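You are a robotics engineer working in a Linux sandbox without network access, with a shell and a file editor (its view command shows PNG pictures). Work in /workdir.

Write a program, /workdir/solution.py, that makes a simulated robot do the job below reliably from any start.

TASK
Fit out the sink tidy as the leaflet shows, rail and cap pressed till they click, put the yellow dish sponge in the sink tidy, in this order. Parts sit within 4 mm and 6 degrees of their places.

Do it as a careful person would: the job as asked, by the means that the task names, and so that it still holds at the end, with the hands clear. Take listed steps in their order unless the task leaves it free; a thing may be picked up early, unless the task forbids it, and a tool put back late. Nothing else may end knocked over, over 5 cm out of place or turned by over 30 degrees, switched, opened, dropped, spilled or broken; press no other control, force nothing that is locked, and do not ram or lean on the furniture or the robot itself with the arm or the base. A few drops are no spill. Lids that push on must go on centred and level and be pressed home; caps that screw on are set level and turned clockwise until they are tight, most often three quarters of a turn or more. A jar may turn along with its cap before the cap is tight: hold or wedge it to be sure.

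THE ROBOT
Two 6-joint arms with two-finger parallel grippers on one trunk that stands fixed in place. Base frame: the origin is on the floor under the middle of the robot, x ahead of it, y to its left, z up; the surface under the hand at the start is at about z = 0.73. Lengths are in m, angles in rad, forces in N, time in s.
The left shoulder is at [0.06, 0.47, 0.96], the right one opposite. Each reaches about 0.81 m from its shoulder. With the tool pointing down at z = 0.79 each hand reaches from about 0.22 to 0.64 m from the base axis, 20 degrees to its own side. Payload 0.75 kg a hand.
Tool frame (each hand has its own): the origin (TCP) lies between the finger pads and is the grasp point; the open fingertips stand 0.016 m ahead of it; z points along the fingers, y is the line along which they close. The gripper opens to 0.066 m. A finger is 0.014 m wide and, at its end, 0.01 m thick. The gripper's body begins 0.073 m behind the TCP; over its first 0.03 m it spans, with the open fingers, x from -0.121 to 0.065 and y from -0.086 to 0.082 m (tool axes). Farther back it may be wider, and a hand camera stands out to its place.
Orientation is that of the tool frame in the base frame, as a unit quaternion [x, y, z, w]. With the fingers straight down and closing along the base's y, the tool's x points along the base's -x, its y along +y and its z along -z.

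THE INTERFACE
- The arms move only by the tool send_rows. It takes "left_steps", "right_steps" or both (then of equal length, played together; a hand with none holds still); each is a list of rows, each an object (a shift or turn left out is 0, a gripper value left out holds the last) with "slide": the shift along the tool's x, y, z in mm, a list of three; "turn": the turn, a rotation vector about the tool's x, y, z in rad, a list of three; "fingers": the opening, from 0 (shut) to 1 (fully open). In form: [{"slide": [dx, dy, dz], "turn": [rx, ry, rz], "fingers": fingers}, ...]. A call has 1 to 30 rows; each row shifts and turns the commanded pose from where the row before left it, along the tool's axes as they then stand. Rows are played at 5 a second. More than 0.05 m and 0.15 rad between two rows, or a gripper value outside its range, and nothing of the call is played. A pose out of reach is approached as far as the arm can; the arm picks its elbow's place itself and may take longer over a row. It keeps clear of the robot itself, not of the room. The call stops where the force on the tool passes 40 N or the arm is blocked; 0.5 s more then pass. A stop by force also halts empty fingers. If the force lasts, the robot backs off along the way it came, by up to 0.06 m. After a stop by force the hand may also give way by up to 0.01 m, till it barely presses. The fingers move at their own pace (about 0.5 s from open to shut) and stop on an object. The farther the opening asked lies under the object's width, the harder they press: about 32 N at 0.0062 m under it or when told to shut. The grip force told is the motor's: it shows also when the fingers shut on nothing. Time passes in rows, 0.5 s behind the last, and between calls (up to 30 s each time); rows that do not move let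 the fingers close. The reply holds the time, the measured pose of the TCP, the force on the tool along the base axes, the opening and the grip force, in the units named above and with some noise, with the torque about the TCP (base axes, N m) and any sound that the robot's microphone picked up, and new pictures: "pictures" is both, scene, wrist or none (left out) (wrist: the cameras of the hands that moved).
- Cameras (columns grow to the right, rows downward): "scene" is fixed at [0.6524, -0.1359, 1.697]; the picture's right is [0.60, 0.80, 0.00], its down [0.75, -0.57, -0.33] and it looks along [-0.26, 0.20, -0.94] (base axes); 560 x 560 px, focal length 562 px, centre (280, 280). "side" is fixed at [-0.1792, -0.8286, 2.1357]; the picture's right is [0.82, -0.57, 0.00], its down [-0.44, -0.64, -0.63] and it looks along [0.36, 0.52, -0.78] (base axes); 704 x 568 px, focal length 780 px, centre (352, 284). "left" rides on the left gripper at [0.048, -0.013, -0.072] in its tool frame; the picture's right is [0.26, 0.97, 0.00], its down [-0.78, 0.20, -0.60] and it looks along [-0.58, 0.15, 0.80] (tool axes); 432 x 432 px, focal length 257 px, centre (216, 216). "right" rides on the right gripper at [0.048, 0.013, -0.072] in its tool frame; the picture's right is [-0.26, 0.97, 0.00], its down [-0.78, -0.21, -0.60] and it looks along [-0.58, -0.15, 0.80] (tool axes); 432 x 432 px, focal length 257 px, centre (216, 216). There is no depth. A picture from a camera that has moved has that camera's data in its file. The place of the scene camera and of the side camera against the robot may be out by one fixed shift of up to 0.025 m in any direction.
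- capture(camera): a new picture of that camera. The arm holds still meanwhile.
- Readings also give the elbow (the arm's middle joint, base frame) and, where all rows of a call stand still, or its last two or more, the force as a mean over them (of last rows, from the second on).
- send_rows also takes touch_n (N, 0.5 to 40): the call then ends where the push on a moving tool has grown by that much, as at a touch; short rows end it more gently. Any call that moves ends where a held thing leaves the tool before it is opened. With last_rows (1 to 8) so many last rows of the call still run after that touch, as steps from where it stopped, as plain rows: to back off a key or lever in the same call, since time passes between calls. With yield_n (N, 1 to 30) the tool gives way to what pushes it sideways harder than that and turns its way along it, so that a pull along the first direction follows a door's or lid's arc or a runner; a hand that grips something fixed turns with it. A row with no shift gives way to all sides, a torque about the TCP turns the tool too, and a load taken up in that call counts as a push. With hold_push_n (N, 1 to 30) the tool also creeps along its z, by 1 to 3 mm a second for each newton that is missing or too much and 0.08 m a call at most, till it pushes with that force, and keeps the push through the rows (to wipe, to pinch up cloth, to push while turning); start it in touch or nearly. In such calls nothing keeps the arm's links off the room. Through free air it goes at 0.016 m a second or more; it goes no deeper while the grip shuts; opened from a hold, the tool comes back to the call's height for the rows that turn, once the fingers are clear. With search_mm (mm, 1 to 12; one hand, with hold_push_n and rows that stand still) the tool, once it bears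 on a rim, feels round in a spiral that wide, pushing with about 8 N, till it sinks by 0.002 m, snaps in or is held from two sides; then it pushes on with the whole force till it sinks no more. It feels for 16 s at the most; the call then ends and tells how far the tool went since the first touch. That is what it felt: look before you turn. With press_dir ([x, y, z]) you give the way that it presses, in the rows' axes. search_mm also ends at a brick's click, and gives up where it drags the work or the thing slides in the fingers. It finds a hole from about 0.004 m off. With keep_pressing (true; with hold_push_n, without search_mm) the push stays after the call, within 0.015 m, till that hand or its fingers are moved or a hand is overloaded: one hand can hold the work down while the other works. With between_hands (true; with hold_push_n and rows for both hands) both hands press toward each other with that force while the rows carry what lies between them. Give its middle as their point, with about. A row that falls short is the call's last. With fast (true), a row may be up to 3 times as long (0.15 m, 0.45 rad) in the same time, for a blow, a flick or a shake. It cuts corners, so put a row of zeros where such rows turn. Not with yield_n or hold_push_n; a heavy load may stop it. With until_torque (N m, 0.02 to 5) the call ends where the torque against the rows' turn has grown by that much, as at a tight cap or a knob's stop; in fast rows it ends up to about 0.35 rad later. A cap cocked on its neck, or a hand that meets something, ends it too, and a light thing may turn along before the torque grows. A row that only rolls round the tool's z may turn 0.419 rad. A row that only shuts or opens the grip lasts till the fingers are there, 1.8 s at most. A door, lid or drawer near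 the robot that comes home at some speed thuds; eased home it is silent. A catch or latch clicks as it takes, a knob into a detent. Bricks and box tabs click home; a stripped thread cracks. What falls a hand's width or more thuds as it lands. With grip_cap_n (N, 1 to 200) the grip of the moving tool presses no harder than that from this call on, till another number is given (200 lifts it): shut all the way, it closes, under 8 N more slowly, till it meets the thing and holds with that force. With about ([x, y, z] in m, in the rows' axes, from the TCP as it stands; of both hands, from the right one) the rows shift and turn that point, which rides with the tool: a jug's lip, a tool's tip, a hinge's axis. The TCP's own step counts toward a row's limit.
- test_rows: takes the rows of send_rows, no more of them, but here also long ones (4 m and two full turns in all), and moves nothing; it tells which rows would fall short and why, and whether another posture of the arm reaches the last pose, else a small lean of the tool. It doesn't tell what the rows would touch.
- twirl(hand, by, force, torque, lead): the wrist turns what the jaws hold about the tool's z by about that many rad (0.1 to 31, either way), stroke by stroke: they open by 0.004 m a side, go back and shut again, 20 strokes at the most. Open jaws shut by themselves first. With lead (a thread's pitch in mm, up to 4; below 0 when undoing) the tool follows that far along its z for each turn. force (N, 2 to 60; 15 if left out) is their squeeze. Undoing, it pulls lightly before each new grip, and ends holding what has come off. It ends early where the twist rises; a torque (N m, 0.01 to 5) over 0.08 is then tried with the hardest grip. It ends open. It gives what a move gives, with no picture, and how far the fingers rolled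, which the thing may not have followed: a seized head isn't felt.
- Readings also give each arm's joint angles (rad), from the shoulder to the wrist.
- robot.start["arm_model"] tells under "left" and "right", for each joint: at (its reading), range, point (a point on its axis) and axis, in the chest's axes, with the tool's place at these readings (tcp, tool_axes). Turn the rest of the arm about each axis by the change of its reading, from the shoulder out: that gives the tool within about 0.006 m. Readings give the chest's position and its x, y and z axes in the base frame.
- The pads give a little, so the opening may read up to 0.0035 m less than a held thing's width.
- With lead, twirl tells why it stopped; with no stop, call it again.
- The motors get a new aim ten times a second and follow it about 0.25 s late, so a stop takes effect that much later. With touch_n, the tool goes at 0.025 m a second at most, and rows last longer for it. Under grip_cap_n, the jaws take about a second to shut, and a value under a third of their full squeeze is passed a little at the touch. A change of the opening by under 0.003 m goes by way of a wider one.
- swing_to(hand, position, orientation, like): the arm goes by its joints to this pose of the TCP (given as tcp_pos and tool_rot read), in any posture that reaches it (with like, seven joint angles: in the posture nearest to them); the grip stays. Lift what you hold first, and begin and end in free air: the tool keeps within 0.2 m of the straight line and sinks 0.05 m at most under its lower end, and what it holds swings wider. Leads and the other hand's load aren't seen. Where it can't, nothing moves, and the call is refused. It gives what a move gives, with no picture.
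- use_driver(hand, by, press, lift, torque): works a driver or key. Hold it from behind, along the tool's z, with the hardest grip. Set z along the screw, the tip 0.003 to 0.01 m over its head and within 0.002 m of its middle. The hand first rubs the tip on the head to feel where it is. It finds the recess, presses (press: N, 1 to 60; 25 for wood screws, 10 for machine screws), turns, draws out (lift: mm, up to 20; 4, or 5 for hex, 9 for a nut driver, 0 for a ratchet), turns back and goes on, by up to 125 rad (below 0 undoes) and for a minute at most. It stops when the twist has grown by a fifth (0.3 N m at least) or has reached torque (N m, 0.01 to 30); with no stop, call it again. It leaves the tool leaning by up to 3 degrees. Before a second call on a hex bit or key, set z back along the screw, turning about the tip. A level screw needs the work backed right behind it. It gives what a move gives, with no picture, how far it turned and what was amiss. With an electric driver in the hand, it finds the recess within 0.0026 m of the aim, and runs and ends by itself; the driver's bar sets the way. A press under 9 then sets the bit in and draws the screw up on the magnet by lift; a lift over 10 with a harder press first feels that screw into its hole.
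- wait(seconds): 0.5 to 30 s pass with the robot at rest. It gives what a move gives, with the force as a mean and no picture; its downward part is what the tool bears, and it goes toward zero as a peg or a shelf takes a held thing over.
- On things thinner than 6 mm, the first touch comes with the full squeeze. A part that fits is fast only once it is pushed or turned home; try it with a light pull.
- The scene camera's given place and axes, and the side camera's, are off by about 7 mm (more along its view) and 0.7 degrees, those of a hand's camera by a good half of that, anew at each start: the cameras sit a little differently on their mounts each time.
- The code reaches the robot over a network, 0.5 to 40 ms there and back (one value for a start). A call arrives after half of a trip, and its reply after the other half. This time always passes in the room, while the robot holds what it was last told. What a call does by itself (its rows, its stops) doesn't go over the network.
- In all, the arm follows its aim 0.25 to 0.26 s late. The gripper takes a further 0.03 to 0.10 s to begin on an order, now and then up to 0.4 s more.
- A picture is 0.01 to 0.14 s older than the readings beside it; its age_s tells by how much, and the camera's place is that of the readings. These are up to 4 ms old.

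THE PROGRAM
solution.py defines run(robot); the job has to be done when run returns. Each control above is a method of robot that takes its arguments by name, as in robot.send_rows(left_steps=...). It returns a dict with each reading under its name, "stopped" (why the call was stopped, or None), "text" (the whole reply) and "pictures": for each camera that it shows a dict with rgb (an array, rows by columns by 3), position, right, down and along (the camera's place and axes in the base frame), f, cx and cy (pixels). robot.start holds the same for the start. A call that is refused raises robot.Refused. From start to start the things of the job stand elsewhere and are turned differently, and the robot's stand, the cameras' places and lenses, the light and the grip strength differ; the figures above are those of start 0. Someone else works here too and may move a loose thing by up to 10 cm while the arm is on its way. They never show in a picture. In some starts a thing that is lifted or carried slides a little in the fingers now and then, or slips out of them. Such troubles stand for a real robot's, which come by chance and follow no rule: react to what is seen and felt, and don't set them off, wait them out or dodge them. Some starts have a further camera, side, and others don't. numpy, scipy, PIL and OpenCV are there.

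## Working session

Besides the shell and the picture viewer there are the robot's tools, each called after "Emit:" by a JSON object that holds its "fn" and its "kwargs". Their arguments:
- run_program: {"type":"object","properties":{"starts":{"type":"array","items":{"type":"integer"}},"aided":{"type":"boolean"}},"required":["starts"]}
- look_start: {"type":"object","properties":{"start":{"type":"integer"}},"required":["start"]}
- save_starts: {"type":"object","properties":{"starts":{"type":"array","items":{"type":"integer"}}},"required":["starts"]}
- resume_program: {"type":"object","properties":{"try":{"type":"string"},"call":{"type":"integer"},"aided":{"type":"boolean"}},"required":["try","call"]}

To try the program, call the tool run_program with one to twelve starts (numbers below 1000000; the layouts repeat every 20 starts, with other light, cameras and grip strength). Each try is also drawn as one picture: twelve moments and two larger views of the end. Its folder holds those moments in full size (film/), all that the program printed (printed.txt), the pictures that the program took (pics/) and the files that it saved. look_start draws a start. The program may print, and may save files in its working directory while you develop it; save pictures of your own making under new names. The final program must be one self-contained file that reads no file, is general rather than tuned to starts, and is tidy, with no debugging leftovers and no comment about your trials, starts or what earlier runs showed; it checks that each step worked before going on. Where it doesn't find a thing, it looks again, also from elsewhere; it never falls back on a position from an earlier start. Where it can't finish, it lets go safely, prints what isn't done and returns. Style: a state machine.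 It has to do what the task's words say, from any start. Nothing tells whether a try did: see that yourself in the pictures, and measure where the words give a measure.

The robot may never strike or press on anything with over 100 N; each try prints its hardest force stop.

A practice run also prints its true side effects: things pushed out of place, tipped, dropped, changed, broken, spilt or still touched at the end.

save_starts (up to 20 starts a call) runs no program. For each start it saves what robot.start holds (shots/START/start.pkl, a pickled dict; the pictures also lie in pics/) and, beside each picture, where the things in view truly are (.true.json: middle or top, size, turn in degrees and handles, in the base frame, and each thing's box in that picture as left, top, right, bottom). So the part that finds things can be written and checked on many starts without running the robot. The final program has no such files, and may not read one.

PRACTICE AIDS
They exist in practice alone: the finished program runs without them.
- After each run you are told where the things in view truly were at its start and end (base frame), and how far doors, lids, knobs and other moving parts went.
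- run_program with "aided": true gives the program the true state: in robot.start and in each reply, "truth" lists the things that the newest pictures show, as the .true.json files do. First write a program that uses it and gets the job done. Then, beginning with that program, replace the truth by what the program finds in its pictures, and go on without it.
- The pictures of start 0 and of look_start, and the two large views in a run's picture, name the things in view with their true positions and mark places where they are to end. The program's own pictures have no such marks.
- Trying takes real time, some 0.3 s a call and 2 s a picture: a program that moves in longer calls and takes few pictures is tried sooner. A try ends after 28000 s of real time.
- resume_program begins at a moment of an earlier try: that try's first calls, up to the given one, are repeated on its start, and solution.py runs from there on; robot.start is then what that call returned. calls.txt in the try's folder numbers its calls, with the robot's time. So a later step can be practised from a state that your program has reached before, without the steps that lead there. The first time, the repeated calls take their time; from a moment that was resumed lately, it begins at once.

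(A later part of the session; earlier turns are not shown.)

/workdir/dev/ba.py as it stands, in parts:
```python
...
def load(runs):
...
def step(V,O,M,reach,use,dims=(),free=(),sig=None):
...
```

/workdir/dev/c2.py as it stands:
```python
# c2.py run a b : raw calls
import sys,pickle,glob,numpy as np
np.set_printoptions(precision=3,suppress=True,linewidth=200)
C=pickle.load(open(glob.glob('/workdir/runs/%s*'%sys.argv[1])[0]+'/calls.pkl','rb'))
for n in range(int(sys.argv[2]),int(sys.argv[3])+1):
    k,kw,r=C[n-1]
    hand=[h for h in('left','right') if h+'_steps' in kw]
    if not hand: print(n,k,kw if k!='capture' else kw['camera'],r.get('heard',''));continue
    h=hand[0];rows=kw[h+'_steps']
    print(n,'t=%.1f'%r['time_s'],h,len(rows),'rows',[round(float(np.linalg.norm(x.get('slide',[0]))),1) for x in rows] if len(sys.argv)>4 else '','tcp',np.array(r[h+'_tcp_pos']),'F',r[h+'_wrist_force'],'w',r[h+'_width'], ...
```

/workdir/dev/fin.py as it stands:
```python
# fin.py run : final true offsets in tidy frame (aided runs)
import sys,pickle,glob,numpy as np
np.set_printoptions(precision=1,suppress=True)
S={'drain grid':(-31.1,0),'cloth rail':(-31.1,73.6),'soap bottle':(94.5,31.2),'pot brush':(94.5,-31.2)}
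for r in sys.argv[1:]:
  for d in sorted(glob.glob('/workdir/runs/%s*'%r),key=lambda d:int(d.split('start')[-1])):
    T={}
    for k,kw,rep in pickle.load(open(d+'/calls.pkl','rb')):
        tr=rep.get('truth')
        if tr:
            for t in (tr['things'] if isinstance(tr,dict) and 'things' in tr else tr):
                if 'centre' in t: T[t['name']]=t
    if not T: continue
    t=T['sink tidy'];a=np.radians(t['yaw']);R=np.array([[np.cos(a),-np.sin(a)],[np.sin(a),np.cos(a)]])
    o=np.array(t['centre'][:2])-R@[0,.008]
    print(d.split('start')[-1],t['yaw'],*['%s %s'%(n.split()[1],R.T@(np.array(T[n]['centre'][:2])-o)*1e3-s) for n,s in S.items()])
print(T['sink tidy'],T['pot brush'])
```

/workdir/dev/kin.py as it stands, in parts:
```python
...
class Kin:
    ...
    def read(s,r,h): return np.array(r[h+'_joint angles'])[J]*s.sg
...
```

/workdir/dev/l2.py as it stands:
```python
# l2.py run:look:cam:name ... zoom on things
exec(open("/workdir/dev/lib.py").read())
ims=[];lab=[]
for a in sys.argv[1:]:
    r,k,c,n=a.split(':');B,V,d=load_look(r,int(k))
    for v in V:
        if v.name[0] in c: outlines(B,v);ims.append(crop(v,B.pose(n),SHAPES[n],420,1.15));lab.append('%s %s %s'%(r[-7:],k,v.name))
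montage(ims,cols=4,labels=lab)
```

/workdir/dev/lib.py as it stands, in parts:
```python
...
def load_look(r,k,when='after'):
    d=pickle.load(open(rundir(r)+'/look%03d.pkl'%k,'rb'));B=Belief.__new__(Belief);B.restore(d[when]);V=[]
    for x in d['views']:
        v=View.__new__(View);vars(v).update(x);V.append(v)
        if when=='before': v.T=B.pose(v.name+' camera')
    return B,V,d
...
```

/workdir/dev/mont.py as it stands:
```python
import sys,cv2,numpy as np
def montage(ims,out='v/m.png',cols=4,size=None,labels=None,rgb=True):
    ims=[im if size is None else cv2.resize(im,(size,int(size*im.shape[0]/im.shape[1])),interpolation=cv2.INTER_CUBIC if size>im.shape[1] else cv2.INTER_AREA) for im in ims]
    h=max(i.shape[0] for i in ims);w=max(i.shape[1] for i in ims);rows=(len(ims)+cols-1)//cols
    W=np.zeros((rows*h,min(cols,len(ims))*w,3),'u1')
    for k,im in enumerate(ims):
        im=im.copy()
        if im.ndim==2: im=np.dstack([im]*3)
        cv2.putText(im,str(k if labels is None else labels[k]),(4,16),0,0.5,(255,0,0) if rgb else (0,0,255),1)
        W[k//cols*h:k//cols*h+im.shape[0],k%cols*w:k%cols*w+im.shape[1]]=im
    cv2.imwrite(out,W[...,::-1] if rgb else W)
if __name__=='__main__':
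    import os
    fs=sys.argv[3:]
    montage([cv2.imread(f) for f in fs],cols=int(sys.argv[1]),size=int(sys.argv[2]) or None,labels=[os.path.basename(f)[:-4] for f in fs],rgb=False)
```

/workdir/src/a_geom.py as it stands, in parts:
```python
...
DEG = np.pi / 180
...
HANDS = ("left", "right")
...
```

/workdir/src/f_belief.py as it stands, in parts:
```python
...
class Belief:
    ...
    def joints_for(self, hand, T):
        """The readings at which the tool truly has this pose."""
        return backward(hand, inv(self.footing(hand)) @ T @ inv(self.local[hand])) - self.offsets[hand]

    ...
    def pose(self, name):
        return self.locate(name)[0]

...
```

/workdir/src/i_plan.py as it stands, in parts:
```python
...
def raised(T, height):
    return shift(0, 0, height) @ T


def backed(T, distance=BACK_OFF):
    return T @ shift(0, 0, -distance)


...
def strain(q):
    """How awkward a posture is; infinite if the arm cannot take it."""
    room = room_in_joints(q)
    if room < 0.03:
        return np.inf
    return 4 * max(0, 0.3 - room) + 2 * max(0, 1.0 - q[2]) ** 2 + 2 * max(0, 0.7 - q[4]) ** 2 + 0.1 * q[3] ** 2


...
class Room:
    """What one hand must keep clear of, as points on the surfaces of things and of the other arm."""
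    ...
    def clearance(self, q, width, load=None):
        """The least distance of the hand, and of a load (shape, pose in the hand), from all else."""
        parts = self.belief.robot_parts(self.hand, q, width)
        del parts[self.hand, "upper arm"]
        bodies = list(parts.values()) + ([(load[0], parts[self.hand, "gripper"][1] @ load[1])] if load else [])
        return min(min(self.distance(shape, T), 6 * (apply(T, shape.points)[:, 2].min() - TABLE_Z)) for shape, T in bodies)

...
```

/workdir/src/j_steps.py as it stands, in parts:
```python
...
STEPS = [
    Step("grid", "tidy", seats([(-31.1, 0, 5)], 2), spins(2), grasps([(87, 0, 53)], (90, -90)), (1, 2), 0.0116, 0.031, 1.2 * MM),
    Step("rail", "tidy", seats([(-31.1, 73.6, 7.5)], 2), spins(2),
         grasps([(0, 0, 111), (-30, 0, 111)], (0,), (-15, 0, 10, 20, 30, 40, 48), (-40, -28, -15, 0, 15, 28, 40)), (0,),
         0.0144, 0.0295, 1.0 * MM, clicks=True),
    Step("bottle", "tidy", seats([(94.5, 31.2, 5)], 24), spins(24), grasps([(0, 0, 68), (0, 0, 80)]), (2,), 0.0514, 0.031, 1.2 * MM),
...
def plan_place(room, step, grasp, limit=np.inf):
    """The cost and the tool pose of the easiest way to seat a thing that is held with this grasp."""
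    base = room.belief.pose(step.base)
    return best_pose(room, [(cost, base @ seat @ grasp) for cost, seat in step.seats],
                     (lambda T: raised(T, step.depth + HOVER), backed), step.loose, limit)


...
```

View /workdir/v/m.png

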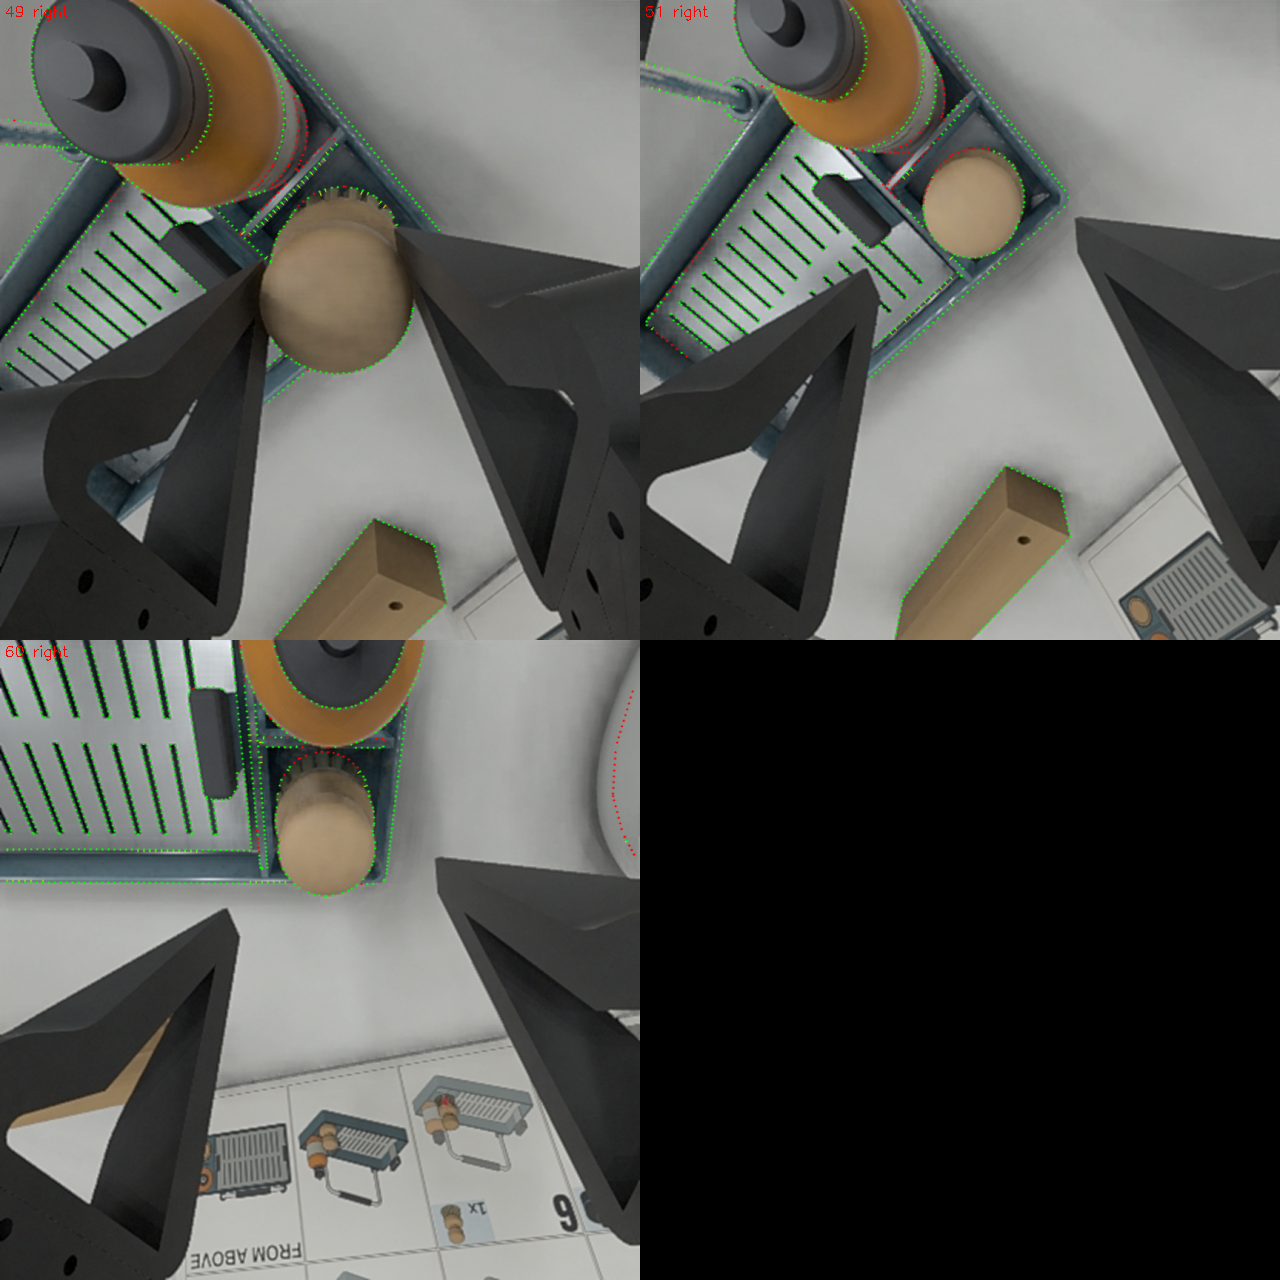

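```bash
cd /workdir
cat > dev/p2.py <<'E'
# p2.py run look name : why no plan
exec(open("/workdir/dev/lib.py").read())
B,V,d=load_look(sys.argv[1],int(sys.argv[2]));step=[s for s in STEPS if s.name==sys.argv[3]][0]
thing=B.pose(step.name);print(thing[:3,3],B.offsets)
for hand in HANDS:
    room=Room(B,hand,without=[step.name]);rows=[]
    for lean,g in step.grasps:
        for k,spin in enumerate(step.symmetry):
            T=thing@spin@g;qs=[B.joints_for(hand,X) for X in (T,backed(T),raised(T,.05))];s=[strain(q) for q in qs]
            if max(s)<np.inf:
                c=[room.clearance(q,step.wide)*1e3 for q in qs]
                rows.append((-min(c),'%s spin %d pitch %.0f strain %s clear %s loose %.0f place %.1f'%(hand,k,np.arcsin(-g[2,0])/DEG,np.array(s),np.round(c),1e3*room.clearance(qs[0],step.loose),plan_place(room,step,g)[0] if k<2 or min(c)>0 else -1)))
    for r in sorted(rows)[:6]: print(r[1])
E
./py dev/p2.py 018_start6 7 grid; tail -3 runs/019_start10/log.txt; ./py dev/p2.py 019_start10 $(ls runs/019_start10/look* | tail -1 | grep -o '[0-9]*\.pkl' | cut -d. -f1) cap
```

```text
[ 0.59 -0.05  0.73] {'left': array([-0.02, -0.  ,  0.01,  0.06, -0.02,  0.01]), 'right': array([-0.  ,  0.01, -0.01,  0.03, -0.02,  0.02])}
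right spin 1 pitch 20 strain [0.55 0.01 0.26] clear [ 2. 31. 11.] loose 7 place 0.6
right spin 1 pitch 30 strain [0.28 0.03 0.02] clear [ 2. 37. 12.] loose 7 place 1.0
right spin 1 pitch -30 strain [0.28 0.03 0.02] clear [ 2. 29. 10.] loose 7 place 0.4
right spin 1 pitch 40 strain [0.22 0.08 0.06] clear [ 1. 41. 13.] loose 6 place 0.7
right spin 1 pitch -15 strain [0.83 0.14 0.6 ] clear [-2. 20.  8.] loose 2 place 0.5
150 253s direct cap inf None
150 253s STATE give_up bottle right
150 253s END real 410s
[ 0.62 -0.11  0.73] {'left': array([-0.01,  0.01,  0.01,  0.02, -0.04, -0.1 ]), 'right': array([-0.01, -0.  ,  0.  ,  0.01,  0.03,  0.  ])}
right spin 2 pitch 30 strain [0.96 0.03 0.56] clear [ 2.  5. 11.] loose 5 place 0.7
right spin 16 pitch -30 strain [1.06 0.06 0.68] clear [ 1. 17.  6.] loose 3 place 0.4
right spin 3 pitch 30 strain [0.93 0.04 0.53] clear [-1. 15.  7.] loose 1 place -1.0
right spin 4 pitch 30 strain [1.05 0.06 0.67] clear [-3. 20.  6.] loose 0 place -1.0
right spin 5 pitch 40 strain [1.11 0.19 0.69] clear [-5. 13. 18.] loose -7 place -1.0
right spin 4 pitch 40 strain [0.96 0.82 0.47] clear [-7.  8.  5.] loose -6 place -1.0
```

```bash
cd /workdir && ./py dev/l2.py 018_start5:10:s:block 018_start5:15:s:block 018_start5:16:s:block 018_start5:17:r:block 018_start5:14:r:block 018_start5:20:sr:block 018_start5:11:r:block;  ./py - <<'E'
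import pickle
C=pickle.load(open('/workdir/runs/018_start5/calls.pkl','rb'))
for n in (54,55,66,72,73,76,80,85,104):
    tr=C[n-1][2].get('truth') or []
    print(n,[(t['name'],t['centre'],t['yaw'],t['tilt']) for t in (tr['things'] if isinstance(tr,dict) else tr) if 'rail' in t['name']])
E
```

```text
54 [('cloth rail', [0.648, -0.159, 0.799], -85.0, 0), ('rail block', [0.648, -0.159, 0.75], -85.0, 0)]
55 [('cloth rail', [0.648, -0.159, 0.799], -85.0, 0), ('rail block', [0.648, -0.159, 0.75], -85.0, 0)]
66 [('cloth rail', [0.648, -0.159, 0.799], -85.0, 0), ('rail block', [0.648, -0.159, 0.75], -85.0, 0)]
72 [('cloth rail', [0.656, -0.158, 0.799], -94.0, 0), ('rail block', [0.656, -0.158, 0.75], -94.0, 0)]
73 [('cloth rail', [0.656, -0.158, 0.799], -94.0, 0), ('rail block', [0.656, -0.158, 0.75], -94.0, 0)]
76 [('cloth rail', [0.656, -0.158, 0.799], -94.0, 0)]
80 [('cloth rail', [0.656, -0.158, 0.799], -94.0, 0)]
85 [('cloth rail', [0.656, -0.158, 0.799], -94.0, 0), ('rail block', [0.656, -0.158, 0.75], -94.0, 0)]
104 [('cloth rail', [0.659, -0.158, 0.845], -104.0, 2), ('rail block', [0.657, -0.158, 0.75], -104.0, 0)]
```

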